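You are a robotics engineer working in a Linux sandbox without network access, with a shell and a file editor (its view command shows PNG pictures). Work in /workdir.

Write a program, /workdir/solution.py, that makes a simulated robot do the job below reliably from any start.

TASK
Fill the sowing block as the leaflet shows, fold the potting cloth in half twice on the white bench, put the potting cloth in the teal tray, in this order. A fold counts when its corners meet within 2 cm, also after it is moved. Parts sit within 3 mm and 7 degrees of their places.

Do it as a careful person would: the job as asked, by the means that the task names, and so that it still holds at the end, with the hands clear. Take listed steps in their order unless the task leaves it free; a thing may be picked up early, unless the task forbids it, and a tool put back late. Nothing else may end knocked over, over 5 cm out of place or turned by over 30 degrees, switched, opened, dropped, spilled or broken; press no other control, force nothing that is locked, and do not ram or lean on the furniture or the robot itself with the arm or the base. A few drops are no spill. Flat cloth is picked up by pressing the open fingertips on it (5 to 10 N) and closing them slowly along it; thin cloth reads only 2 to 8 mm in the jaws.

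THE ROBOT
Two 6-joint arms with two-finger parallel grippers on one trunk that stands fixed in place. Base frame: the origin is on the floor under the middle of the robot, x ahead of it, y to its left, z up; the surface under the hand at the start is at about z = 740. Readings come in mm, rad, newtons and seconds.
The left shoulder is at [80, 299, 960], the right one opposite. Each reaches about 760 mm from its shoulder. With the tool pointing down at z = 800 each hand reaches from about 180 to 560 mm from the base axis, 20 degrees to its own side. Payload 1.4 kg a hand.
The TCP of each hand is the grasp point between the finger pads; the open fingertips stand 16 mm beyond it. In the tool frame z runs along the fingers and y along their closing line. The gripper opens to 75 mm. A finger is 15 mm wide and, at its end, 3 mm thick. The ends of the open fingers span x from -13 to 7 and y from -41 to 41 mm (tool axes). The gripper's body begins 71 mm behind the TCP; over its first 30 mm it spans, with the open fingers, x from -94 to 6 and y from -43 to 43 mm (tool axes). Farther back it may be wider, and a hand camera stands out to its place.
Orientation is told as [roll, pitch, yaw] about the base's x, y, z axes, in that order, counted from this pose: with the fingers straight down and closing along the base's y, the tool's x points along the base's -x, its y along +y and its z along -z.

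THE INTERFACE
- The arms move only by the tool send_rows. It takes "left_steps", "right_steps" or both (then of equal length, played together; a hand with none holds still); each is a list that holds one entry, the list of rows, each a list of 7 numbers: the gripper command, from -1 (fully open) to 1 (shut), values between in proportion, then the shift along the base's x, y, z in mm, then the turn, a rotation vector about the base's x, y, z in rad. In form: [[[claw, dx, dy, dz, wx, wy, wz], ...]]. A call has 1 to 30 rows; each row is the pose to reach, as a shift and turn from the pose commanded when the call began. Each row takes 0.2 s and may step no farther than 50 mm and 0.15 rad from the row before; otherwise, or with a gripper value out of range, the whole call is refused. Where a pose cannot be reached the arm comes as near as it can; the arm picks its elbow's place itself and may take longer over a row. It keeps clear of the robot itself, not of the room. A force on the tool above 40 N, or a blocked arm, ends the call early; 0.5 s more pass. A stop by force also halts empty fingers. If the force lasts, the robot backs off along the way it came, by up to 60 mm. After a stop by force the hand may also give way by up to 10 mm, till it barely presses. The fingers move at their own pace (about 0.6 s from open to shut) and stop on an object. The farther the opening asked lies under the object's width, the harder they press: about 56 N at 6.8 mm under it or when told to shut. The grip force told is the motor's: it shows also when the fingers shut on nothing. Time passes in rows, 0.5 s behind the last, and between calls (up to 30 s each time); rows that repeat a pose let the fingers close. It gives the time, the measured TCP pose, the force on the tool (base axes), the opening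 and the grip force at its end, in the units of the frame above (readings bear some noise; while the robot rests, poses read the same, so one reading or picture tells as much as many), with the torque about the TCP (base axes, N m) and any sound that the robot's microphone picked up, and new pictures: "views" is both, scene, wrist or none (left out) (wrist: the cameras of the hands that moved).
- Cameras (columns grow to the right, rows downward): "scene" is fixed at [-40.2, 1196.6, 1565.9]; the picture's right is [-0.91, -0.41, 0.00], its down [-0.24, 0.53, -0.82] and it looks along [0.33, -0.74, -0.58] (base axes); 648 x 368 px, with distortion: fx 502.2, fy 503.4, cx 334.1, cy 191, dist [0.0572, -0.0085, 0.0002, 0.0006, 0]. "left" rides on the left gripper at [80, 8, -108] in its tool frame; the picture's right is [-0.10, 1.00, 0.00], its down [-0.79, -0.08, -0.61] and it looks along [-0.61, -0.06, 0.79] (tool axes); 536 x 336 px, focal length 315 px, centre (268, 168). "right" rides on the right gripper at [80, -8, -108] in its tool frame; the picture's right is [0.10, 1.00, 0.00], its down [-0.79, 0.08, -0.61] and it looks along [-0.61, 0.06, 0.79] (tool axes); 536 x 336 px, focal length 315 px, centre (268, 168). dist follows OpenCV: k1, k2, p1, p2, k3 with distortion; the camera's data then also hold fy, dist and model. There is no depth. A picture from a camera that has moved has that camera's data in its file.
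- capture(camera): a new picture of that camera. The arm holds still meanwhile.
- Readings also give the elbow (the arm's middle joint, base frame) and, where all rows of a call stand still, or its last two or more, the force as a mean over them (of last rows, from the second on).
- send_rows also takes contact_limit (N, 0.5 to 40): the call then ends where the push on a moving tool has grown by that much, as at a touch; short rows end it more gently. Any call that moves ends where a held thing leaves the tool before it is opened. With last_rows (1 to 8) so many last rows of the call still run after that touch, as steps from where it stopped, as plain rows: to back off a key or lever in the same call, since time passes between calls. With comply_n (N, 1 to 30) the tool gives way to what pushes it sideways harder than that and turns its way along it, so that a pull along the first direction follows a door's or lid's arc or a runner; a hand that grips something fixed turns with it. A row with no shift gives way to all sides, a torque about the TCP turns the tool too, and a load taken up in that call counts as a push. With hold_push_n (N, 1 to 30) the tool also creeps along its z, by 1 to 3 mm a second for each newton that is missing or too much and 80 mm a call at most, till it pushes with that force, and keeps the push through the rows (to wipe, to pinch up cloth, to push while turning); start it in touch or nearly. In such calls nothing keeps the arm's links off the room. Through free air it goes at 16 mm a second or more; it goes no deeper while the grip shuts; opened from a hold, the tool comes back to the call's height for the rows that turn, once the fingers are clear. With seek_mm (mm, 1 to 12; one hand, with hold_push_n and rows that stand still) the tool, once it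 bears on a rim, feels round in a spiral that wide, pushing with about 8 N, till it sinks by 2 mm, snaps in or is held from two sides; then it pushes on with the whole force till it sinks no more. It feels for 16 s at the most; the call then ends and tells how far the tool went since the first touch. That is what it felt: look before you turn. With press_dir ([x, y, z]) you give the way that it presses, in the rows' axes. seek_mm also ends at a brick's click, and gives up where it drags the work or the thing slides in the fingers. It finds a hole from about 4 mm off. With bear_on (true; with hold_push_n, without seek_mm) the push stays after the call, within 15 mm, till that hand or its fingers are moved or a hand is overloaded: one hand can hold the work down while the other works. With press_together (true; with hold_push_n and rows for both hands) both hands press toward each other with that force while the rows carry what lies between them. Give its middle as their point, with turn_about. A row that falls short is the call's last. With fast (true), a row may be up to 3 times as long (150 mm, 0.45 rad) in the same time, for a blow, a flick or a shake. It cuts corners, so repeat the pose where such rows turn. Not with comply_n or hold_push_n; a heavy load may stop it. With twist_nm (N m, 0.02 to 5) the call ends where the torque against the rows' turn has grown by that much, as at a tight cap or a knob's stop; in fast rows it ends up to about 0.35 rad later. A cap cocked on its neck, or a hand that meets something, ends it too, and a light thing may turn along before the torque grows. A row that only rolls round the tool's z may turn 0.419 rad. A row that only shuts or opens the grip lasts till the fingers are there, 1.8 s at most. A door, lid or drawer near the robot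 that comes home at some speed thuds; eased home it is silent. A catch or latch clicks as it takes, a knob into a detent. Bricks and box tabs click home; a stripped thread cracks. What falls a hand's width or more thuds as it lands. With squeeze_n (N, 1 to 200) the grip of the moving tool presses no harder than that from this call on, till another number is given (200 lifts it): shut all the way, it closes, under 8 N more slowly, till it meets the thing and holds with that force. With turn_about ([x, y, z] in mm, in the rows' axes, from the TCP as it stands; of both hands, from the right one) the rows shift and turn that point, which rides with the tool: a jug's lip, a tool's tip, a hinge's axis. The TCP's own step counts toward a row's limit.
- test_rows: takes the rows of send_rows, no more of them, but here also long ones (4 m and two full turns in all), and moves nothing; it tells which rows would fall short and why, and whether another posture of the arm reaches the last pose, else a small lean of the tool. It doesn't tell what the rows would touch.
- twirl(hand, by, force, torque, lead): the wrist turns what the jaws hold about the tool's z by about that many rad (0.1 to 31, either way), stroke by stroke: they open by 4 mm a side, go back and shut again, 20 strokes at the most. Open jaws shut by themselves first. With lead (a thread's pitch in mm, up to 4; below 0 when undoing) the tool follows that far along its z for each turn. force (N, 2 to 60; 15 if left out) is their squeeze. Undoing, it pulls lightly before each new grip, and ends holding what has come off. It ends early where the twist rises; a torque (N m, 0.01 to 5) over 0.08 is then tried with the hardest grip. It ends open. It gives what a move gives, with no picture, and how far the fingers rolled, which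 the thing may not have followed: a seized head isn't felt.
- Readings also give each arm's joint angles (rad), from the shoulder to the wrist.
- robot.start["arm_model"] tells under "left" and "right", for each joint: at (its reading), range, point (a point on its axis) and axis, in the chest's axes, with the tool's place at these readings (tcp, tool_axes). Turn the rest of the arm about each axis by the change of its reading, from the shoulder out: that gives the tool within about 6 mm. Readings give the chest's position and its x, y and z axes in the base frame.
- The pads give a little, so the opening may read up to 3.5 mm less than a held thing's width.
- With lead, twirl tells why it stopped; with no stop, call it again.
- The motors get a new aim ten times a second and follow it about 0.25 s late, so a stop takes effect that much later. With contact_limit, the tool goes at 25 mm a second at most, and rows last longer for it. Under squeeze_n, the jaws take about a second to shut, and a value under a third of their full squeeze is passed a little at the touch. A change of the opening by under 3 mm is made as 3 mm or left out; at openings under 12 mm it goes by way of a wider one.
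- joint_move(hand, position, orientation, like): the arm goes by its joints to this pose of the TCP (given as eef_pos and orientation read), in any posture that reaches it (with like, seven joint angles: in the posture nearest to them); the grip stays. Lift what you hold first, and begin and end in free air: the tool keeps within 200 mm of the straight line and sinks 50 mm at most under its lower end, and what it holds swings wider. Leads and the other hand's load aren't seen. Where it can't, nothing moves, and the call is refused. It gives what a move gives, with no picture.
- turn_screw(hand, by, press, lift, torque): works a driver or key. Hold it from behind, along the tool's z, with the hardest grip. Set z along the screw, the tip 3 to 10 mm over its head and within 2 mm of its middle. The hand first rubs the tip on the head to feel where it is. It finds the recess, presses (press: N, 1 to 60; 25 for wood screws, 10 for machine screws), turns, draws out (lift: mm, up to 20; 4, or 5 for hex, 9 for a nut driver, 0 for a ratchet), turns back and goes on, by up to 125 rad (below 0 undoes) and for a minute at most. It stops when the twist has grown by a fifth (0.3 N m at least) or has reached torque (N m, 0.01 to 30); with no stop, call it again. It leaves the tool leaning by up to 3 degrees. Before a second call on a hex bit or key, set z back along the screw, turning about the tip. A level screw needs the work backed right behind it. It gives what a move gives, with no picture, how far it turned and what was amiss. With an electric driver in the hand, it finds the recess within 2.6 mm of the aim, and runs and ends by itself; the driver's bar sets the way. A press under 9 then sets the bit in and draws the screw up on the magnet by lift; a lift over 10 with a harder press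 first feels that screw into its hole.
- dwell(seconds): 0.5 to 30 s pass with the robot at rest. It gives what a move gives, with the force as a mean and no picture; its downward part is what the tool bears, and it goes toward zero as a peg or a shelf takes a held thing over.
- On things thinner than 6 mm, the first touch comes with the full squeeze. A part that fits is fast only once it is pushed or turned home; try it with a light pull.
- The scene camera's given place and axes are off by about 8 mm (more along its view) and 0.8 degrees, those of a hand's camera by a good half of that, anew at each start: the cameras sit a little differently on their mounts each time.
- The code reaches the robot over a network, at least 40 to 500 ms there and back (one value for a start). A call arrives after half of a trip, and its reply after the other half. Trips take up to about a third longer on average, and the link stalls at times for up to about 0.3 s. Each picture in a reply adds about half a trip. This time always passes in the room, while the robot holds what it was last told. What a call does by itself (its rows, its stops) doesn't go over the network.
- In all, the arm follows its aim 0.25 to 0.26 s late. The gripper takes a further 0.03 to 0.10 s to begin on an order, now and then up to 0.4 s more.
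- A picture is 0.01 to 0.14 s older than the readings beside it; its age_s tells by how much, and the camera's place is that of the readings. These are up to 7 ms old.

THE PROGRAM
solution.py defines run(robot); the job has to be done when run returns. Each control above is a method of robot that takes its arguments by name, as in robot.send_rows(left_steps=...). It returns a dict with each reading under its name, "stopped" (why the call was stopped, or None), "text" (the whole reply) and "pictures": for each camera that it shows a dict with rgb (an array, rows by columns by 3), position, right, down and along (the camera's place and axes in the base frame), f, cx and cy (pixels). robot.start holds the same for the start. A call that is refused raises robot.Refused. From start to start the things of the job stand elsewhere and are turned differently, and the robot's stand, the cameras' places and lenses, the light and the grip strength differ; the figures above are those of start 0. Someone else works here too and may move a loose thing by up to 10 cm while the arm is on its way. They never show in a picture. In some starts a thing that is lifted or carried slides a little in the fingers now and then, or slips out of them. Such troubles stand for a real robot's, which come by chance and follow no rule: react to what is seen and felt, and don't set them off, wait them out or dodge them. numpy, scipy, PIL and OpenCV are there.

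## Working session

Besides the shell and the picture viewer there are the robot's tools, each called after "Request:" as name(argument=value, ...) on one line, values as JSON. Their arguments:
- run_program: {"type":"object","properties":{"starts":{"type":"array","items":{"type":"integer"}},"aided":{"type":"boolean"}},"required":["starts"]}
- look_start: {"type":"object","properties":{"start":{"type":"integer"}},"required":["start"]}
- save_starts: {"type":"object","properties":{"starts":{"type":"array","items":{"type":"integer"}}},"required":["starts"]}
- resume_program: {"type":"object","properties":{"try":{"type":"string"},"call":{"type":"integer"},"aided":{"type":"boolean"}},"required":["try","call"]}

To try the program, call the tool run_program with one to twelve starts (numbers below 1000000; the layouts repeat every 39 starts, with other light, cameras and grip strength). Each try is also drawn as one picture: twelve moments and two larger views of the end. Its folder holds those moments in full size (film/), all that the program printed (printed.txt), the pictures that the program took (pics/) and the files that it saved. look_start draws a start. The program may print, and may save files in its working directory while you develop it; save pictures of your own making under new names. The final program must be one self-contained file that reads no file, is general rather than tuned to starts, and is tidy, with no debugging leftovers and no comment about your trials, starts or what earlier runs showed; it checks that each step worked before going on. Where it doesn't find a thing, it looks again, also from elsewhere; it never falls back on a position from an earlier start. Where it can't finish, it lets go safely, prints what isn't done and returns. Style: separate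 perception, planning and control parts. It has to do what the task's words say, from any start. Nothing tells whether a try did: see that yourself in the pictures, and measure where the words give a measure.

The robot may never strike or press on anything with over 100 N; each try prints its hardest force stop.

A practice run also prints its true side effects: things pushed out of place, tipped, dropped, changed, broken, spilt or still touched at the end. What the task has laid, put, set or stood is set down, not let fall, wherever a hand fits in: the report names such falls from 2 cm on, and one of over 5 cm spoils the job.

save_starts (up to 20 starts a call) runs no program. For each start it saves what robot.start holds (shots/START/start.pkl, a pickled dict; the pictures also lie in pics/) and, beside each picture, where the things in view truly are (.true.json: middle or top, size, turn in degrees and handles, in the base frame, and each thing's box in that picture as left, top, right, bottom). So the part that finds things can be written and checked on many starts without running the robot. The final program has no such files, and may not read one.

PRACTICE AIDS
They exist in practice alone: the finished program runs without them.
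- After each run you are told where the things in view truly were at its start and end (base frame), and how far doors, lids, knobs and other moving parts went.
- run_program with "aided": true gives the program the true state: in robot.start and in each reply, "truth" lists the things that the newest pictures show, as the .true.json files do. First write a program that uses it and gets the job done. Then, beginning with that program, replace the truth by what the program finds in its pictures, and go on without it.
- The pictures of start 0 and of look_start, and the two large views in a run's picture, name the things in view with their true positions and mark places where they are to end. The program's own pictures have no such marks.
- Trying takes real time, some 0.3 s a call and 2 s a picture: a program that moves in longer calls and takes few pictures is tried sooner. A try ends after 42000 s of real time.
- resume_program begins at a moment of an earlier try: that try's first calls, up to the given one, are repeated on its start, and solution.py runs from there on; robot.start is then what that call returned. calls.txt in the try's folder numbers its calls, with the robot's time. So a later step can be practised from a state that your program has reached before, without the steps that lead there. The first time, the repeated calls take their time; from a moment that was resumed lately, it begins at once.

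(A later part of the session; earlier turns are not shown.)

```bash
cd /workdir; cat src/78_fold.py; cat src/64_press.py; cat dev/v1.py; cat dev/cw.py
```

```text
class Folding:
    """Folds the cloth twice and takes it to the tray."""

    HOLDING = 0.7

    def __init__(self, workplace):
        self.workplace, self.body, self.watch = workplace, workplace.body, Watch(workplace)
        self.arms, self.rigs = self.body.arms, [arm.rig for arm in self.body.arms]
        self.cloth = None

    def find(self, outline=None, frame=None):
        """See where the cloth is now; left out, its shape and place are expected as they were."""
        self.cloth = self.watch.find_cloth(outline or self.cloth.outline, self.cloth.frame if frame is None else frame)

    def hover(self, courses, gaps):
        """Bring the hands above the cloth, one after the other, and down to the second pose of their courses.

        Tells whether the cloth is still in its place.
        """
        for arm in self.arms:
            if len(courses) > 1 or arm not in courses:
                self.workplace.park(arm)
        for (arm, course), gap in zip(courses.items(), gaps):
            self.body.travel(arm, arm.rig.joints_for(course[0]), gap)
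        self.body.follow_all({arm: course[1:2] for arm, course in courses.items()}, 20, rest=1)
        if self.watch.unmoved(courses, self.cloth):
            return True
        self.rise(courses)
        return False

    def rise(self, arms):
        self.body.follow_all({arm: [shifted(arm.goal, max(CARRY_HEIGHT + 15 - arm.goal[2, 3], 1) * UP)] for arm in arms}, 15)

    def let_go(self, arms, gap=25.0):
        self.body.play({arm: arm.wanted[None] for arm in arms}, dict.fromkeys(arms, gap), rest=1, touching=True)
        self.body.follow_all({arm: leaving(arm.goal) for arm in arms}, 12)

    def slide(self, goal, leeway):
        """Take the cloth toward a place and yaw, as far as an arm can, and see where it has got to.

        Where it would brush against things, it is only turned, or only taken to where there is room for that.
        """
        site, place = self.watch.site, place_of(self.cloth.frame)
        roomy = site.roomy_place(place, np.linalg.norm(self.cloth.outline.half) + 30)
        for aim, slack in ((goal, leeway), ([*roomy, goal[2]], [25, 25, leeway[2]]), ([*roomy, place[2]], leeway)):
            slide, strain = best_slide(site, self.rigs, self.cloth, np.array(aim), np.array(slack))
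            if strain < 1.7:
                break
        say('slide',self.rigs.index(slide.rig),round(strain,1),np.round(goal/np.array([1,1,DEG])),np.round(slide.values/[1,1,DEG,1,1,DEG,DEG,DEG]))  # DEV
        if strain > 2.5:
            raise Failure("no hand can shift the cloth")
        arm, frame = self.arms[self.rigs.index(slide.rig)], self.cloth.frame
        ends = slide.tools(slide.values, np.array([0.0, 1.0]))
        tools = slide.tools(slide.values, np.linspace(0, 1, len(poses_between(*ends, 7, 0.06)) + 1))
        if self.hover({arm: shifted(tools[0], np.outer([110, 45], UP))}, [Hand.OPEN]):
            press = Press.onto(self.body, {arm: tools[0]}, 6)
            press.slide(arm, tools)
            press.ease()
            self.rise([arm])
            frame = frame_at(slide.values, slide.values[2])
        self.find(frame=frame)
        SHOT('slid')  # DEV

    def drape(self, drape):
        """Tells whether the hands got to take the cloth."""
        def courses(stations):
            return dict(zip(self.arms, drape.tools(drape.values, stations)))

        if not self.hover(courses(drape.STATIONS[:2]), [drape.GAP] * 2):
            return False
        Press.onto(self.body, {arm: course[0] for arm, course in courses(drape.STATIONS[2:3]).items()}, drape.FORCE).pinch_up()
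        lift = drape.between(2, (12,))
        self.body.follow_all(courses(lift[:1]), 8, touching=True, rest=1)
        if min(arm.gap for arm in self.arms) < self.HOLDING:
            self.let_go(self.arms)
            return False
        self.body.follow_all(courses(np.r_[lift[1:], drape.between(3, (22,))]), 45)
        self.body.follow_all(courses(drape.between(4, (3, 3, 4, 12, 3))), 45)
        self.let_go(self.arms)
        return True

    def fold_once(self):
        goal = np.array([max(self.watch.edge + 180, 460), -40, 0])
        for attempt in range(7):
            drape = Drape(self.watch.site, self.rigs, self.cloth)
            strain = drape.plan()
            say('drape',round(strain,1),np.round(drape.values/np.r_[1,1,[DEG]*11]).astype(int).tolist())  # DEV
            if strain > 1 + 0.2 * attempt or abs(place_of(self.cloth.frame)[2]) > 13 * DEG:
                self.slide(goal, [15, 100, 8 * DEG])
            elif self.drape(drape):
                self.find(Cloth.STRIP, drape.strip)
                SHOT('fold')  # DEV
                return
            else:
                self.find()
        raise Failure("the hands do not get hold of the open cloth")

    def flip(self, flip):
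        """Tells whether the hands got to take the strip."""
        def courses(first, last):
            return {arm: flip.tools(flip.values, hand)[first:last + 1] for hand, arm in enumerate(self.arms)}

        (left, right), (first, second), hold = self.arms, courses(flip.ABOVE, flip.ON).values(), flip.hold.tools(flip.hold.values)
        if not self.hover({left: first, right: hold}, [flip.PINCHES[0].gap, Hold.GAP]):
            return False
        holding = Press.onto(self.body, {right: hold[Hold.ON]}, Hold.FORCE)
        press = Press.onto(self.body, {left: first[flip.ON]}, flip.FORCE)
        SHOT('press')  # DEV
        if MODE[0]=='G': press.pinch_up({left: partial(flip.closing, 0)}); self.body.grip(left,0.0); say('  pinch l',left.gap)  # DEV
        else:  # DEV
          press.pinch(left, partial(flip.closing, 0))
        holding.ease()
        self.rise([right])
        self.body.travel(right, right.rig.joints_for(second[flip.ABOVE]), flip.PINCHES[1].gap)
        self.body.follow(right, second[[flip.NEAR]], 20, rest=1)
        Press.onto(self.body, {right: second[flip.ON]}, flip.FORCE).pinch(right, partial(flip.closing, 1))
        self.body.follow_all(courses(flip.RAISED, flip.RAISED), 20, touching=True, rest=1)
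        SHOT('pinched')  # DEV
        if min(arm.gap for arm in self.arms) < self.HOLDING:
            self.let_go(self.arms)
            return False
        self.body.follow_all(courses(flip.RISING, flip.HANGING), 20, rest=1)
        for station in (flip.OVER, flip.DOWN):
            self.body.follow_all(courses(station, station), 12, rest=1)
            strain = flip.plan_end(self.watch.far_end(flip.ends(flip.values)[1]))
            say('end',round(strain,1),np.round(place_of(flip.far)/[1,1,DEG],1),np.round(flip.values[[10,11,12,19,20,21]]/DEG)); SHOT('in')  # DEV
        self.body.follow_all(courses(flip.DOWN, flip.LAID), 15, rest=1)
        SHOT('laid')  # DEV
        self.body.follow_all(courses(flip.OPENED, flip.OPENED), 6, dict.fromkeys(self.arms, flip.OPENING), touching=True, rest=1)
        self.body.follow_all(courses(flip.STROKED, flip.STROKED), 8, touching=True, rest=1)
        press = Press(self.body, {arm: course[0] for arm, course in courses(flip.PRESSED, flip.PRESSED).items()}, flip.FORCE)
        SHOT('under')  # DEV
        press.ease()
        self.body.follow_all(courses(flip.CLEAR, flip.CLEAR), 15)
        return True

    def fold_again(self):
        goal = Flip(self.watch.site, self.rigs, self.cloth).best_place()
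        for attempt in range(8):
            flip = Flip(self.watch.site, self.rigs, self.cloth)
            strain = flip.plan() if abs(wrap(place_of(self.cloth.frame)[2] - goal[2])) < 20 * DEG else np.inf
            say('flip',round(strain,1),strain<99 and np.round(flip.values/np.r_[1,1,DEG,1,[DEG]*18]).astype(int).tolist(),strain<99 and np.round(flip.hold.values/[1,1,DEG,DEG,DEG]))  # DEV
            if strain > 0.8 + 0.15 * attempt:
                self.slide(goal, [12, 12, 5 * DEG])
            elif self.flip(flip):
                self.find(Cloth.PACKET, flip.packet)
                SHOT('fold')  # DEV
                return
            else:
                self.find()
        raise Failure("the hands do not get hold of the once folded cloth")

    def haul(self, haul):
        """Tells whether the hand got to take the packet."""
        (helper, arm), tools, hold = self.arms, haul.tools(haul.values), haul.hold.tools(haul.hold.values)
        if not self.hover({helper: hold, arm: tools}, [Hold.GAP, haul.GAP]):
            return False
        holding = Press.onto(self.body, {helper: hold[Hold.ON]}, Hold.FORCE)
        SHOT('held')  # DEV
        on, shut = tools[[haul.ON, haul.SHUT]]
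        self.body.follow(arm, [shifted(on, 5 * UP)], 10, rest=1)
        self.body.settle(arm, shifted(on, 5 * UP), Hand.TIP * UP, 1.5, 2)
        self.body.follow(arm, [on], 5, touching=True)
        closing = nudged(on, np.outer(np.linspace(0.1, 1, 10), twist_between(on, shut)))
        self.body.play({arm: arm.rig.joints_for(closing)}, {arm: 0.0}, rest=2, touching=True)
        self.body.grip(arm, 0.0)
        holding.ease()
        self.rise([helper])
        self.workplace.park(helper)
        SHOT('gripped')  # DEV
        self.body.follow(arm, tools[haul.RAISED:], 12)
        SHOT('in')  # DEV
        self.let_go([arm], 30.0)
        return True

    def put_away(self):
        for attempt in range(7):
            self.watch.find_tray()
            haul = Haul(self.watch.site, self.rigs, self.cloth)
            strain = haul.plan()
            say('haul',round(strain,1),np.round(haul.values/np.r_[1,1,DEG,1,[DEG]*5]).astype(int).tolist(),np.round(haul.hold.values/[1,1,DEG,DEG,DEG]))  # DEV
            if strain > 0.8 + 0.25 * attempt:
                self.slide(haul.best_place(), [20, 20, 6 * DEG])
            elif self.haul(haul):
                self.find(frame=haul.ends(haul.values)[1])
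                SHOT('tray')  # DEV
                return
            else:
                self.find()
        raise Failure("the cloth does not get into the tray")

    def run(self):
        self.cloth = self.watch.survey()
        SHOT('start')  # DEV
        self.fold_once()
        self.fold_again()
        self.put_away()


class Press:
    """Fingertips that bear on cloth with a set force, from tool poses on it."""

    NARROW, SQUEEZE, JAMMED = 18.0, 7.0, 6.3

    def __init__(self, body, tools, force):
        self.body, self.force = body, force
        self.joints = {arm: arm.rig.joints_for(tool) for arm, tool in tools.items()}
        self.bear(force, rest=2)

    @classmethod
    def onto(cls, body, tools, force):
        """Come straight down to the tool poses first."""
        above = {arm: shifted(tool, 10 * UP) for arm, tool in tools.items()}
        body.follow_all({arm: [tool] for arm, tool in above.items()}, 10, rest=1)
        for arm, tool in above.items():
            body.settle(arm, tool, Hand.TIP * UP, 1.0, 4)
        body.follow_all({arm: [tool] for arm, tool in tools.items()}, 6, touching=True)
        return cls(body, tools, force)

    def bear(self, force, gaps=None, rest=0):
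        ways = {arm: np.linspace(arm.wanted, joints + arm.bearing(joints, force), 6)[1:] for arm, joints in self.joints.items()}
        self.body.play(ways, gaps, rest, touching=True)

    def slide(self, arm, tools, gap=None):
        """Take the cloth along through closely spaced tool poses."""
        way = arm.rig.joints_for(tools)
        way += self.joints[arm] - way[0]
        done = self.body.play({arm: way + arm.bearing(way, self.force)}, None if gap is None else {arm: gap}, rest=2, touching=True)
        self.joints[arm] = way[-1] if done else arm.joints
        return done

    def close(self, courses, gaps):
        """Bring the fingers slowly to new gaps; courses give each arm's tool poses for a list of gaps.

        The cloth shifts in the fingers as it buckles, which may end a call; then they go on.
        """
        for _ in range(4):
            count = max(1, int(max(abs(arm.opening - gap) for arm, gap in gaps.items()) / 4))
            ways = {arm: arm.rig.joints_for(courses[arm](np.linspace(arm.opening, gap, count + 1)[1:])) for arm, gap in gaps.items()}
            done = self.body.play({arm: way + arm.bearing(way, self.force) for arm, way in ways.items()}, gaps, 3, True, squeeze_n=200)
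            self.joints.update({arm: arm.rig.joints_for(courses[arm]([gap if done else arm.gap]))[0] for arm, gap in gaps.items()})
            if done:
                break
            self.bear(self.force, {arm: arm.gap for arm in gaps}, rest=1)

    def pinch_up(self, courses=None):
        """Push up a ridge between the fingers, stop pressing and shut them gently.

        Cloth that is still pinned under a fingertip would jump out of the shutting jaws and throw up a wrinkle.
        """
        standing = {arm: lambda gaps, tool=arm.rig.tool(joints): np.tile(tool, (len(gaps), 1, 1)) for arm, joints in self.joints.items()}
        self.close(courses or standing, dict.fromkeys(self.joints, self.NARROW))
        self.ease()
        for _ in range(3):
            if self.body.play({arm: arm.wanted[None] for arm in self.joints}, dict.fromkeys(self.joints, 0.0), 3, True, squeeze_n=self.SQUEEZE):
                break
        say('  pinch',[a.gap for a in self.joints])  # DEV

    def pinch(self, arm, course):
        """Shut the fingers on the cloth and stop pressing. Jaws that a crosswise piece of it holds apart let go of that and shut again."""
        self.close({arm: course}, {arm: 0.0})
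        for _ in range(3):
            say('  pinch',arm.side[0],arm.gap)  # DEV
            if arm.gap < self.JAMMED:
                break
            for gap in (24.0, 0.0):
                self.close({arm: course}, {arm: gap})
        self.ease()

    def ease(self):
        """Stop pressing, and stay over the spot where friction has held the fingertips."""
        for arm, joints in self.joints.items():
            tool = arm.rig.tool(joints)
            self.joints[arm] = arm.rig.joints_for(shifted(tool, (apply(arm.pose, Hand.TIP * UP) - apply(tool, Hand.TIP * UP)) * [1, 1, 0]))
        self.bear(0.0)
V={n:{} for n in (16,55,94,133,172,211,250,11,12,13,2,4,6,7,10,14,23,30,36)}
def vary(F,v): pass
FARM={16:(309.1,319.4),55:(306.4,332.4),94:(301.1,256.2),133:(279.7,277.1),172:(293.9,264.8),211:(303.7,253.7),250:(324.6,272.0)}
ints=lambda a:' '.join('%d'%round(v) if v==v else '-' for v in np.ravel(a))
def setup(robot):
    global SHOT
    robot,W=begin(robot); F=Folding(W); T=robot.T; F.robot=robot
    F.number=next((k for k,v in FARM.items() if np.abs(np.array(robot.start['left_eef_pos'][:2])-v).max()<1.5),W.number)
    W.places={p:pose_of([*T[p.name]['centre'][:2],BENCH]) for p in PARTS if p.name in T}; init=Site.__init__
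    def site(s,*a):
        init(s,*a); s.boxes['block']=(s.boxes['block'][0],np.r_[Block.HALF,15]); s.boxes.update({p.name:(P,np.array([16,16,80])) for p,P in W.places.items() if P[1,3]<260})
    Site.__init__=site
    def shot(tag):
        W.body.read(robot.dwell(seconds=.5)); robot.capture(camera='scene'); t=T['potting cloth']; C=np.array(t['own_corners']); n=_CLOCK[0]
        if tag in('gathered','pinched','hang','laid','gripped','in','beak','under','over','press','push'):
            for a in W.body.arms: robot.capture(camera=a.side)
        say('SHOT',tag,n,' '.join('%d,%d,%d'%tuple(c-[0,0,740]) for c in C),'top',int(t['top_z']-740),'g',W.left.gap,W.right.gap)
        if tag in('start','slid','fold','tray'):
            c=F.cloth; D=apply(np.linalg.inv(c.frame),C)[:,:2]; kind={Cloth.OPEN:'O',Cloth.STRIP:'S',Cloth.PACKET:'P'}[c.outline]
            d=lambda i,j:np.linalg.norm(C[i]-C[j]); sp=0 if kind=='O' else max(d(0,3),d(1,2)) if kind=='S' else max(d(i,j) for i in range(4) for j in range(4))
            say('RESULT',kind,tag,round(sp),'at',ints(place_of(c.frame)/[1,1,DEG]),'|',' '.join('%d,%d'%tuple(np.round(p)) for p in D)); say('OFFS',kind,' | '.join(map(ints,c.offsets.reshape(4,5))))
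    SHOT=shot; return F
def run(robot):
    F=setup(robot); v=dict(V[F.number]); say('RESULT',v); vary(F,v)
    try: F.run()
    except Exception: say('RESULT FAILED',traceback.format_exc()[-300:]); SHOT('end')
```

```bash
cd /workdir; cat src/46_folds.py; cat dev/devhead.py; cat dev/build.sh
```

```text
# ======================================================================================================
# Planning: work on the cloth
# ======================================================================================================

def border_of(low, high, count=7):
    """Points around a level rectangle."""
    points = grid_of(np.linspace(low[0], high[0], count), np.linspace(low[1], high[1], count), [0])
    return points[(np.isin(points[:, 0], (low[0], high[0]))) | np.isin(points[:, 1], (low[1], high[1]))]


class Site:
    """The bench's front edge and the things around the cloth: the filled block, the tray, the leaflet and what stands at the back."""

    def __init__(self, edge, block, tray):
        self.edge, self.tray = edge, tray
        foot = [max(block[0, 3] + 80, edge + 415), block[1, 3] - 325, BENCH]
        leaning = pose_of(foot, about(1, 20 * DEG)) @ pose_of([100, 400, 100])
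        self.boxes = {"block": (block, np.r_[Block.HALF, 72]), "tray": (tray, np.r_[Tray.OUTER.half, Tray.RIM - BENCH]),
                      "leaflet": (leaning, np.array([100, 400, 200])), "back": (pose_of([edge + 640, 0, BENCH]), np.array([100, 900, 150]))}

    def room(self, points, names=None):
        distances = [box_distance(apply(np.linalg.inv(pose), points), half)
                     for name, (pose, half) in self.boxes.items() if names is None or name in names]
        return np.minimum.reduce(distances)

    def roomy_place(self, near, radius):
        """A place close to a given one where a round thing has room, or nearly."""
        shifts = grid_of(np.arange(-100, 101, 10), np.arange(-150, 151, 10), [0])
        places = shifts + [*near[:2], BENCH]
        lack = radius - np.minimum(self.room(places), places[:, 0] - self.edge + 70)
        return places[np.hypot(5 * np.maximum(lack, 0), np.linalg.norm(shifts, axis=1)).argmin(), :2]

    def strains(self, rig, tools, gap, names=None):
        """How far tool poses go past the comfortable limits of an arm and its surroundings; 2 is too far."""
        kinematics, joints = rig.kinematics, rig.joints_for(tools, 1)
        miss = np.linalg.norm(rig.tool(joints)[..., :3, 3] - tools[..., :3, 3], axis=-1)
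        past = np.maximum(kinematics.LIMITS[:, 0] + [0.05, 0.05, 0.2, 0.05, 0.05, 0.07] - joints, joints - kinematics.LIMITS[:, 1] + 0.06)
        balls = Hand.balls(gap)
        balls = balls[balls[:, 2] < -10][::3]
        centres = apply(tools, balls[:, :3])
        room = np.minimum(self.room(centres, names), centres[..., 2] - BENCH + 6) - balls[:, 3]
        others = np.stack([(miss - 4) / 3, (14 - body_clearance(kinematics, joints, Hand.OPEN)) / 4, (12 - room.min(-1)) / 4], -1)
        return np.maximum(np.concatenate([past / [0.02, 0.02, 0.08, 0.025, 0.02, 0.025], others], -1), 0), joints


def best_values(rate, seeds, steps):
    """Least squares over stacked trials; rate gives strains and dislikes. Returns values and their worst strain."""
    def misses(trials):
        return np.concatenate([part.reshape(len(trials), -1) for part in rate(trials)], 1)

    def slopes(values):
        table = misses(values + np.r_[np.zeros((1, len(steps))), np.diag(steps * 0.02)])
        return (table[1:] - table[0]).T / (steps * 0.02)

    fits = [least_squares(lambda values: misses(values[None])[0], seed, slopes, x_scale=steps, max_nfev=40, ftol=1e-3) for seed in seeds]
    values = min(fits, key=lambda fit: fit.cost).x
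    return values, rate(values[None])[0].max()


def leaving(tool):
    """The way out of the laid cloth: back along the fingers, then up."""
    back = tool @ pose_of([0, 0, -35])
    return np.stack([back, shifted(back, 85 * UP)], -3)


def finger_tools(frames, offsets, lean, tilt, facing):
    """Tool poses that close along the x of level frames, with one fingertip at their origin and the grasp point so far ahead of it.

    lean points the fingers along x, tilt points them along y times facing.
    """
    leaning = frames[..., :3, :3] @ about(1, -lean)
    tips = frames[..., :3, 3] + leaning[..., 0] * np.asarray(offsets)[..., None]
    return Hand.on_tips(tips, leaning @ about(2, facing * np.pi / 2) @ about(1, np.pi - tilt))


def stacked(parts):
    """The parts of a rating side by side, one row for each trial, counting only what is above zero."""
    return np.concatenate([np.maximum(part, 0).reshape(len(part), -1) for part in parts], 1)


class Hold:
    """A hand's fingertips bear on the cloth while the other hand grips it, so that the grip cannot draw in a single layer.

    The values of a plan are the x and y in a frame on the cloth, and the hand's yaw, tilt and lean.
    """

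    GAP, FORCE = 8.0, 14.0
    ABOVE, NEAR, ON = range(3)

    def __init__(self, site, rig, frame, other, other_tools):
        self.site, self.rig, self.frame = site, rig, frame
        self.balls = Hand.balls(50)[:-1]
        self.other = arm_balls(other.kinematics, other.joints_for(other_tools)), (apply(other_tools, self.balls[:, :3]), self.balls[:, 3])

    def tools(self, values):
        tips = apply(self.frame @ pose_of(values[..., :3] * [1, 1, 0]), np.outer([110, 45, 0], UP))
        axes = about(2, values[..., 2]) @ about(0, values[..., 4]) @ about(1, np.pi - values[..., 3])
        return Hand.on_tips(tips, np.repeat(axes[..., None, :, :], 3, -3))

    def strains(self, values):
        tools = self.tools(values)
        strains, joints = self.site.strains(self.rig, tools, self.GAP)
        own = arm_balls(self.rig.kinematics, joints), (apply(tools, self.balls[::2, :3]), self.balls[::2, 3])
        arms, hands = (room_between((centres[:, :, None], radii), other) for (centres, radii), other in zip(own, self.other))
        return stacked([strains, (20 - arms) / 6, (12 - hands) / 4])

    def plan(self, leeway):
        """Finds values within some leeway of the frame's origin that the arm can carry out; gives their worst strain."""
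        liked = np.r_[0, 0, heading(self.frame[:3, 3] - self.rig.kinematics.base), 0, 0]
        leeway = np.r_[leeway, np.array([60, 30, 25]) * DEG]
        seeds = liked + leeway * np.array([[0, 0, 0, 0.7, 0], [0, 0, 1, 0.5, 0], [0, 0, -1, 0.5, 0]])
        self.values, strain = best_values(lambda values: (self.strains(values), (values - liked) / leeway), seeds, leeway)
        return strain


class Drape:
    """The first fold: both hands pinch up a ridge across the cloth, lift it till the halves hang, and lay these down trailing.

    The ridge's frame has y along the ridge and x toward the trailing halves. The values of a plan are the place and
    yaw of that frame at the end and, for both hands, the tilt along the ridge at the pinch and afterwards, and the
    lean toward the trailing cloth when lifted, at touchdown and at the end.
    """

    GAP, FORCE, OFFSETS = 48.0, 12.0, (126, -134)
    # Share of the way to the laying frame, x in it, height, step apart, share of the second tilt and of the three leans.
    STATIONS = np.array([[0, 0, 110, 40, 0, 0, 0, 0], [0, 0, 45, 0, 0, 0, 0, 0], [0, 0, 0, 0, 0, 0, 0, 0], [0, 0, 192, 0, 0.2, 1, 0, 0],
                         [1, 213, 192, 0, 1, 0, 1, 0], [1, 213, 157, 0, 1, 0, 1, 0], [1, 203, 127, 0, 1, 0, 0.9, 0.1],
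                         [1, 153, 122, 0, 1, 0, 0.7, 0.3], [1, 20, 22, 0, 1, 0, 0, 1], [1, 0, 8, 0, 1, 0, 0, 1]])

    def __init__(self, site, rigs, cloth):
        self.site, self.rigs, self.ridge = site, rigs, place_of(cloth.frame @ pose_of([-3, 0, 0]))

    def between(self, first, counts):
        """So many stations on each leg from the given station on."""
        legs = zip(self.STATIONS[first:], self.STATIONS[first + 1:], counts)
        return np.concatenate([np.linspace(start, end, count + 1)[1:] for start, end, count in legs])

    def frames(self, values, stations):
        share = stations[:, 0]
        end = values[..., None, :3] + about(2, values[..., 2])[..., None, :, 0] * (stations[:, 1] / np.maximum(share, 1e-9))[:, None]
        frames = frame_at(self.ridge + (end - self.ridge) * share[:, None], self.ridge[2] + wrap(end[..., 2] - self.ridge[2]) * share)
        return shifted(frames, stations[:, 2:3] * UP)

    def tools(self, values, stations):
        frames, courses = self.frames(values, stations), []
        for hand, offset in enumerate(self.OFFSETS):
            tilts, leans = values[..., 3 + hand:7:2], values[..., 7 + hand::2]
            tilt = tilts[..., :1] + (tilts[..., 1:] - tilts[..., :1]) * stations[:, 4]
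            spots = frames @ pose_of(np.outer(offset + np.sign(offset) * stations[:, 3], [0, 1, 0]))
            courses.append(finger_tools(spots, 0.0, leans @ stations[:, 5:8].T, tilt, -np.sign(offset)))
        return courses

    def strains(self, values):
        stations = np.r_[self.STATIONS[:1], self.between(0, (1, 1, 2, 5, 1, 1, 1, 2, 1))]
        parts, balls = [], []
        for rig, tools in zip(self.rigs, self.tools(values, stations)):
            strains, joints = self.site.strains(rig, np.concatenate([tools, leaving(tools[:, -1])], 1), self.GAP)
            parts.append(strains)
            balls.append(arm_balls(rig.kinematics, joints))
        frames, (length, width) = self.frames(values, stations), Cloth.OPEN.half
        hanging = apply(frames[:, 4:10], grid_of([0], np.linspace(-width, width, 7), [14 - length]))
        swept = apply(frames[:, -1], border_of([-10, -width], [self.STATIONS[4, 1] + 15, width], 9))
        laid = apply(frames[:, -1], border_of([-10, -width], [length - 10, width], 2))
        return stacked([*parts, (18 - room_between(*balls)) / 4, (25 - self.site.room(hanging, ("block", "leaflet"))) / 10,
                        (6 - self.site.room(swept)) / 12, (self.site.edge + 4 - laid[..., 0]) / 8])

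    def plan(self):
        """Finds the values nearest to the liked ones that the arms can carry out; gives their worst strain.

        The folded cloth should come to lie where there is room to turn it.
        """
        def rate(values):
            lack = np.linalg.norm(Cloth.STRIP.half) + 12 - self.site.room(values[:, 1:2] * [0, 1, 0] + [liked[0] + 100, -20, BENCH], ("block", "tray"))
            return self.strains(values), np.c_[(values - liked) / leeway, (values[:, 5:7] - values[:, 3:5]) / (3 * DEG), np.maximum(lack, 0) / 15]

        liked = np.r_[max(self.site.edge + 30, 320), -60, np.array([0, 12, 12, 12, 12, 0, 0, 0, 0, 20, 20]) * DEG]
        leeway = np.r_[20, 70, np.array([6, 6, 6, 8, 8, 10, 10, 10, 10, 8, 8]) * DEG]
        self.values, strain = best_values(rate, liked + leeway * np.array([[0], [0.7], [-0.7]]), leeway)
        return strain

    @property
    def strip(self):
        """The frame of the folded cloth."""
        return frame_at(self.values, self.values[2]) @ pose_of([Cloth.STRIP.half[0] - 12, 0, 0])


@dataclass
class Pinch:
    """How a hand takes the strip's end. Its inner finger stands still on the cloth while the outer one closes on it.

    outer is where that finger starts, counted from the hem, and drop how much lower it runs; inset is counted from
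    the strip's side, and slack is how far the hand then gives way toward the other. With both layers in them the
    jaws read more than least.
    """

    facing: int
    gap: float
    outer: float
    drop: float
    inset: float
    slack: float
    tilt: float
    least: float

    @property
    def inner(self):
        return self.outer + self.gap


class Flip:
    """The second fold: both hands take the strip's near end, draw it up and lay it over onto the far end.

    The left hand has the open corner, the right one grips beside the first fold. Their outer fingers start on the
    bench and push the hems ahead of them, so that both layers buckle into the jaws. After the laying these fingers
    stroke the pinched end out and press it down.

    The frames of the two ends lie at their open corners, with x away from the robot. The values of a plan are the
    near frame's place and yaw, the x in it where the end hangs, and for both hands the turn, lean and tilt at the
    pinch, in the hang and at the end.
    """

    PINCHES = (Pinch(-1, 51, -5.8, 1.3, 17, 0, 22 * DEG, 2.6), Pinch(1, 44, -5, 0, 23, 6, 12 * DEG, 2.4))
    FORCE, CREEP, OVERSHOOT, ASIDE, OPENING = 15.0, 4.0, 13.0, 2.5, 30.0
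    ABOVE, NEAR, ON, SHUT, RAISED, RISING, HANGING, OVER, DOWN, LAID, OPENED, STROKED, PRESSED, CLEAR = range(14)

    def __init__(self, site, rigs, strip):
        self.site, self.rigs, self.far = site, rigs, None
        border = apply(np.linalg.inv(strip.frame), strip.points)
        self.near = strip.frame @ pose_of([border[4, 0], border[5, 1], 0], about(2, -90 * DEG))
        self.to_strip = np.linalg.inv(self.near) @ strip.frame
        sides = -self.PINCHES[0].inset, border[10, 0] - border[4, 0] + self.PINCHES[1].inset
        self.stations = [self.stations_of(*hand) for hand in zip(self.PINCHES, border[5, 1] - border[[5, 9], 1], sides)]

    def stations_of(self, pinch, hem, y):
        """Rows of frame (near, hang, far), the inner fingertip's x, y and z in it, gap, stage and share of the stage's lean."""
        x, gap, inside, length = hem + pinch.inner, pinch.gap, y + pinch.slack, Cloth.STRIP.half[1]
        crease, radius, stroked = self.OVERSHOOT - length, length - 12 - x, self.OPENING + self.OVERSHOOT - 11 - hem
        return np.array([
            [0, x, y - 25 * pinch.facing, 110, gap, 0, 1], [0, x, y, 45, gap, 0, 1], [0, x, y, 2, gap, 0, 1], [0, x + self.CREEP, y, 2, 0, 0, 1],
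            [0, x + self.CREEP - 8, inside, 18, 0, 0.15, 1], [0.5, x / 2, inside, 95 - x / 2, 0, 0.6, 1], [1, 0, inside, 170 - x, 0, 1, 1],
            [2, crease + 0.25 * radius, inside, 0.97 * radius, 0, 1.35, 1], [2, crease + 0.8 * radius, inside, 0.58 * radius, 0, 1.7, 1],
            [2, self.OVERSHOOT - x, inside, 8, 0, 2, 1], [2, self.OVERSHOOT - x + 10, inside, 12, self.OPENING, 2, 0.2],
            *([2, stroked, inside, z, self.OPENING, 2, 0.2] for z in (12, 6, 90))])

    def ends(self, values):
        """The near frame and the far one. Till it is seen, the far end is expected where the hanging strip drags it."""
        near = frame_at(values, values[..., 2])
        return near, near @ pose_of((values[..., 3:4] + 221) * [1, 0, 0]) if self.far is None else np.broadcast_to(self.far, near.shape)

    def tools(self, values, hand, stations=None):
        pinch, stations = self.PINCHES[hand], self.stations[hand] if stations is None else stations
        (near, far), (which, _, _, _, gap, stage, share) = self.ends(values), stations.T
        hang = near[..., None, :, :] @ pose_of((values[..., 3:4] * which)[..., None] * [1, 0, 0])
        frames = np.where(which[:, None, None] < 2, hang, (far @ pose_of([0, self.ASIDE, 0]))[..., None, :, :])
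        weights = np.maximum(1 - np.abs(stage[:, None] - np.arange(3)), 0)
        turn, lean, tilt = np.moveaxis(weights @ values[..., 4 + 9 * hand:13 + 9 * hand].reshape(values.shape[:-1] + (3, 3)), -1, 0)
        lean = lean * share + weights[:, 0] * np.arctan(pinch.drop / np.maximum(gap, 12))
        return finger_tools(frames @ pose_of(stations[:, 1:4], about(2, turn)), -gap / 2, lean, tilt, pinch.facing)

    def closing(self, hand, gaps):
        """The planned tool poses on the cloth at these gaps."""
        start, end = self.stations[hand][[self.ON, self.SHUT]]
        return self.tools(self.values, hand, end + np.outer(np.asarray(gaps) / self.PINCHES[hand].gap, start - end))

    def strains(self, values):
        tools = [self.tools(values, hand) for hand in (0, 1)]
        parts, joints = zip(*(self.site.strains(rig, course, self.OPENING) for rig, course in zip(self.rigs, tools)))
        arms = room_between(*(arm_balls(rig.kinematics, way) for rig, way in zip(self.rigs, joints)))
        balls = Hand.balls(20)[:-1]
        hands = room_between(*((apply(course[:, 1:], balls[:, :3]), balls[:, 3]) for course in tools))
        crease = apply(self.ends(values)[1], grid_of([-2 * Cloth.PACKET.half[0]], [0, -2 * Cloth.PACKET.half[1]], [0]))
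        return stacked([*parts, (12 - arms) / 4, (14 - hands) / 2, (self.site.edge + 12 - crease[..., 0]) / 8])

    def solve(self, liked, leeway, free, strains):
        """Finds the free values nearest to the liked ones that the arms can carry out; gives their worst strain."""
        def filled(chosen):
            values = np.tile(liked, (len(chosen), 1))
            values[:, free] = chosen
            return values

        def rate(chosen):
            values = filled(chosen)
            return strains(values), np.c_[(values - liked) / leeway, (values[:, [12, 21]] - values[:, [6, 15]]) / (5 * DEG)]

        chosen, strain = best_values(rate, [liked[free]], leeway[free])
        self.values = filled(chosen[None])[0]
        return strain

    def preferences(self, place):
        """The liked values with the near frame at a place, their leeway, and which of them may vary anywhere."""
        angles = [[0, lean * DEG, pinch.tilt] for pinch in self.PINCHES for lean in (0, -5, -30)]
        leeway = np.r_[25, 60, 10 * DEG, 25, np.tile([3, 3, 6, 10, 15, 6, 6, 6, 6], 2) * DEG]
        return np.r_[place, -45, np.ravel(angles)], leeway, np.setdiff1d(np.arange(3, 22), [5, 14])

    def plan(self):
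        """For the strip as it lies, with the right hand's hold on its open side during the left one's pinch."""
        strain = self.solve(*self.preferences(place_of(self.near)), self.strains)
        self.hold = Hold(self.site, self.rigs[1], self.near @ pose_of([210, -24, 2]), self.rigs[0], self.tools(self.values, 0)[:self.RAISED])
        return max(strain, self.hold.plan([40, 2]))

    def plan_end(self, far):
        """Anew from the hang on, for a far end that has been seen."""
        self.far = far
        return self.solve(self.values, self.preferences(np.zeros(3))[1], np.r_[10:13, 19:22], self.strains)

    def best_place(self):
        """The strip's place and yaw where the flip works best."""
        def strains(values):
            border = apply(self.ends(values)[0] @ self.to_strip, border_of(-Cloth.STRIP.half, Cloth.STRIP.half, 9))
            return stacked([self.strains(values), (15 - self.site.room(border)) / 12, (self.site.edge + 40 - border[..., 0]) / 10])

        liked, leeway, free = self.preferences([360, -20, 0])
        self.solve(liked, leeway, np.r_[:3, free], strains)
        return place_of(self.ends(self.values)[0] @ self.to_strip)

    @property
    def packet(self):
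        """The frame of the folded cloth."""
        return self.ends(self.values)[1] @ pose_of([*-Cloth.PACKET.half, 0])


class Slide:
    """One hand presses its open fingertips on the cloth and takes it along an arc over the bench.

    The spot is chosen so that a plain pull there gives the wanted turn, since a twist makes the layers slip. The
    values of a plan are the cloth's place and yaw at the end, the spot and the hand's yaw in the cloth's frame,
    and the hand's tilt at the start and at the end.
    """

    def __init__(self, site, rig, cloth, low, high):
        self.site, self.rig, self.start, self.half = site, rig, place_of(cloth.frame), cloth.outline.half
        self.low, self.high = np.array(low), np.array(high)

    def frames(self, values, shares):
        turn = wrap(values[..., 2:3] - self.start[2])
        chord = ((values[..., :2] - self.start[:2]) @ [1, 1j])[..., None]
        part = chord * np.exp(0.5j * turn * (shares - 1)) * shares * np.sinc(shares * turn / 2 / np.pi) / np.sinc(turn / 2 / np.pi)
        return frame_at(self.start[:2] + np.stack([part.real, part.imag], -1), self.start[2] + turn * shares)

    def tools(self, values, shares):
        hands = self.frames(values, shares) @ pose_of(values[..., None, 3:6] * [1, 1, 0], about(2, values[..., 5:6]))
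        tilt = values[..., 6:7] + (values[..., 7:8] - values[..., 6:7]) * shares
        return Hand.on_tips(hands[..., :3, 3], hands[..., :3, :3] @ about(1, np.pi - tilt))

    def strains(self, values):
        shares = np.linspace(0, 1, 6)
        tools = self.tools(values, shares)
        arm = self.site.strains(self.rig, np.concatenate([tools, shifted(tools[:, [0, -1]], 110 * UP)], 1), Hand.OPEN)[0]
        tips = values[:, None, 3:5] + about(2, values[:, 5])[:, None, :2, 1] * [[39], [-39]]
        border = apply(self.frames(values, shares), border_of(-self.half, self.half, 9))
        room, ahead = self.site.room(border), border[..., 0] - self.site.edge
        return stacked([arm, (self.low - tips) / 4, (tips - self.high) / 4, (np.minimum(room[:, :1], 10) - room) / 8,
                        (np.minimum(ahead[:, :1], 0) - ahead) / 25])

    def dislikes(self, values):
        """The twist that the fingertips must add to the pull, and how far they are from the cloth's leading side."""
        turn, radius = wrap(values[:, 2] - self.start[2]), 0.54 * np.linalg.norm(self.half)
        way = (values[:, :2] - self.start[:2]) @ [1, 1j] * np.exp(-1j * (self.start[2] + turn / 2)) / np.sinc(turn / 2 / np.pi)
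        effort = np.hypot(np.abs(way), turn * radius) + 5
        pull = np.conj(values[:, 3:5] @ [1, 1j]) * way
        return np.c_[(turn * radius**2 - pull.imag) / effort / 25, (0.8 * self.half.min() * np.abs(way) - pull.real) / effort / 70]

    def plan(self, goal, leeway):
        """The plan that comes nearest to the goal's place and yaw; gives its cost and its worst strain."""
        def rate(values):
            return self.strains(values), np.c_[(values[:, :3] - goal) / leeway, self.dislikes(values), values[:, 6:] / (35 * DEG)]

        turn = wrap(goal[2] - self.start[2])
        facing = heading((goal[:2] + self.start[:2]) / 2 - self.rig.kinematics.base[:2]) - self.start[2] - turn / 2
        seeds = [np.r_[goal, 0, 0, facing + swing, 0.2, 0.2] for swing in (0, -0.8, 0.8)]
        self.values, strain = best_values(rate, seeds, np.r_[leeway, 30, 30, 0.3, 0.2, 0.2])
        return sum((part**2).sum() for part in rate(self.values[None])), strain


def best_slide(site, rigs, cloth, goal, leeway):
    """The better arm's slide toward the goal, with the fingertips on all layers and off the springy folds."""
    half = cloth.outline.half
    low, high = 30 - half, half - 30
    if cloth.outline is not Cloth.OPEN:
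        low[0] += 15
    if cloth.outline is Cloth.PACKET:
        low[1] += 15
    slides = [Slide(site, rig, cloth, low, high) for rig in rigs]
    ratings = [slide.plan(goal, leeway) for slide in slides]
    best = ratings.index(min(ratings))
    return slides[best], ratings[best][1]


class Haul:
    """A hand grips the packet across its last fold, raises that edge and trails the rest over the tray's rim.

    The values of a plan are the packet's place and yaw at the start, how far aside and how turned it ends in the
    tray, and the hand's tilt along the fold and its lean toward the trailing cloth, each at the grip and at the end.
    """

    GAP = 50.0
    ABOVE, NEAR, ON, SHUT, RAISED, OVER, ACROSS, DOWN, LAID = range(9)
    # Frame (the fold at the start, the packet at the end), the lower fingertip's x and z in it, gap and share of the second angles.
    STATIONS = np.array([[0, -31, 110, GAP, 0], [0, -26, 35, GAP, 0], [0, -6, 1, GAP, 0], [0, 20, 1, 0, 0], [0, 0, 65, 0, 0.1],
                         [1, 85, 65, 0, 0.5], [1, -25, 65, 0, 0.9], [1, -66, 30, 0, 1], [1, -70, 12, 0, 1]])

    def __init__(self, site, rigs, packet):
        self.site, (self.helper, self.rig), self.start = site, rigs, place_of(packet.frame)
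        self.fold = pose_of([apply(np.linalg.inv(packet.frame), packet.points[12])[0], 0, 0])
        self.middle = frame_at(site.tray[:2, 3], (heading(site.tray[:3, 0]) - np.pi / 4) % (np.pi / 2) + np.pi / 4)

    def ends(self, values):
        """The packet's frames at the start and in the tray."""
        return frame_at(values, values[..., 2]), self.middle @ pose_of(values[..., 3:4] * [0, 1, 0], about(2, values[..., 4]))

    def tools(self, values):
        (start, end), (which, x, z, gap, share) = self.ends(values), self.STATIONS.T
        frames = np.where(which[:, None, None] < 1, (start @ self.fold)[..., None, :, :], end[..., None, :, :])
        tilt, lean = (values[..., k:k + 1] + (values[..., k + 1:k + 2] - values[..., k:k + 1]) * share for k in (5, 7))
        return finger_tools(frames @ pose_of(np.c_[x, 0 * x, z]), gap / 2, lean, tilt, -1)

    def bends(self, values):
        """How far the packet turns on its way to the tray, how far that way runs across it, and its length."""
        start, end = self.ends(values)
        turn, way = wrap(values[:, 2] - heading(end[:, :3, 0])), (start @ self.fold)[:, :3, 3] - apply(end, [self.STATIONS[self.OVER, 1], 0, 0])
        return turn, wrap(heading(way) - values[:, 2] + turn / 2), np.linalg.norm(way, axis=1)

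    def strains(self, values):
        tools, (turn, across, length) = self.tools(values), self.bends(values)
        carrying = np.concatenate([tools[:, self.SHUT:], leaving(tools[:, -1])], 1)
        corners = apply(np.linalg.inv(self.site.tray) @ self.ends(values)[1], border_of(-Cloth.PACKET.half, Cloth.PACKET.half, 2))
        return stacked([self.site.strains(self.rig, tools[:, :self.SHUT], self.GAP)[0],
                        self.site.strains(self.rig, carrying, 20, ("block", "leaflet", "back"))[0], (np.abs(corners[..., :2]) - Tray.INNER + 8) / 3,
                        (np.abs(turn) - 22 * DEG) / (8 * DEG), (np.abs(across) - 16 * DEG) / (8 * DEG), (length - 170) / 40])

    def solve(self, free, more):
        """Finds the free values nearest to the liked ones, heeding more strains; gives the worst strain."""
        def rate(chosen):
            values = np.tile(liked, (len(chosen), 1))
            values[:, free] = chosen
            bends = np.transpose(self.bends(values)) - [0, 0, 90]
            dislikes = np.c_[(values - liked) / leeway, (values[:, 6] - values[:, 5]) / (15 * DEG), bends / [15 * DEG, 8 * DEG, 25]]
            return stacked([self.strains(values), *more(values)]), dislikes

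        liked, leeway = np.r_[self.start, 0, np.array([0, 0, 0, 40, 28]) * DEG], np.r_[150, 500, 5, 6, np.array([6, 25, 25, 3, 10]) * DEG]
        seed = np.r_[place_of(self.middle @ pose_of([255, 0, 0])), liked[3:]]
        self.values = liked.copy()
        seeds = seed, seed + leeway * [0, 0, 0, 0, 0, 1, 1, 0, -1]
        self.values[free], strain = best_values(rate, [seed[free] for seed in seeds], np.r_[30, 30, 0.2, leeway[3:]][free])
        return strain

    def plan(self):
        """For the packet as it lies, with the other hand's hold on its corners during the grip."""
        strain = self.solve(np.arange(3, 9), lambda values: [])
        corners = self.ends(self.values)[0] @ pose_of([*Cloth.PACKET.half - 32, 6])
        self.hold = Hold(self.site, self.helper, corners, self.rig, self.tools(self.values)[:self.RAISED])
        return max(strain, self.hold.plan([6, 4]))

    def best_place(self):
        """The packet's place and yaw where the haul works best."""
        def more(values):
            border = apply(self.ends(values)[0], border_of(-Cloth.PACKET.half, Cloth.PACKET.half))
            return (30 - self.site.room(border)) / 12, (self.site.edge + 25 - border[..., 0]) / 10

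        self.solve(np.arange(9), more)
        return self.values[:3]
import pickle, time, traceback
_TXT=open('log.txt','w'); _CLOCK=[0,0]; LIMIT=[1300]
def say(*a): print(f'[{_CLOCK[0]} {_CLOCK[1]:.0f}s]',*a,file=_TXT,flush=True)
np.set_printoptions(precision=2,suppress=True,linewidth=200)
class Recorder:
    def __init__(s,robot):
        s.robot=robot; s.start=robot.start; s.Refused=robot.Refused; s.f=open('log.pkl','wb'); pickle.dump(('start',{},robot.start),s.f); s.T={}; s.note(robot.start)
    def note(s,r):
        for t in r.get('truth',[]): s.T.setdefault(t['name'],{}).update(t)
    def __getattr__(s,n):
        def call(**k):
            r=getattr(s.robot,n)(**k); pickle.dump((n,k,r),s.f); s.f.flush(); _CLOCK[0]+=1; _CLOCK[1]=r.get('time_s',_CLOCK[1]); s.note(r); s.last=r
            if _CLOCK[1]>LIMIT[0]: LIMIT[0]=1e9; raise TimeoutError('dev limit')
            if r.get('stopped') or (n=='send_rows' and 'out of reach' in r['text']): say('STOP',r['stopped'] or [l[:5]+l[l.find('(row'):] for l in r['text'].split(chr(10)) if 'out of reach' in l])
            return r
        return call
def mark(view,tag,outline=None,pose=None,usable=None,pts=()):
    im=(view.edges**2-8).clip(0,255)
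    if usable is not None: im[usable<.5]=im[usable<.5]*[1,.75,1]+[20,0,20]
    im=im.clip(0,255).astype(np.uint8)
    if outline is not None: pts=apply(pose,outline(apply(np.linalg.inv(pose),view.camera[:3,3]))[0])
    for u in (view.project(np.array(pts))+.5 if len(pts) else ()):
        if 0<=u[0]<im.shape[1] and 0<=u[1]<im.shape[0]: im[int(u[1]),int(u[0])]=(0,255,255)
    cv2.imwrite(f'm{_CLOCK[0]:04d}_{tag}.jpg',np.ascontiguousarray(im[::-1,::-1,::-1]),[1,92])
SHOT=lambda tag:None
MODE=['H']
#!/bin/bash
# build.sh [experiment.py] : dev build with recorder;  build.sh final : tidy build
cd /workdir
if [ "$1" = final ]; then cat src/*.py | grep -v '# DEV$' > solution.py; else
cat src/*.py dev/devhead.py > dev/lib.py
if [ -n "$1" ]; then (cd dev; cat lib.py cals.py "$@") > solution.py; else cat dev/lib.py dev/devrun.py > solution.py; fi; fi
python3 -m py_compile solution.py
```

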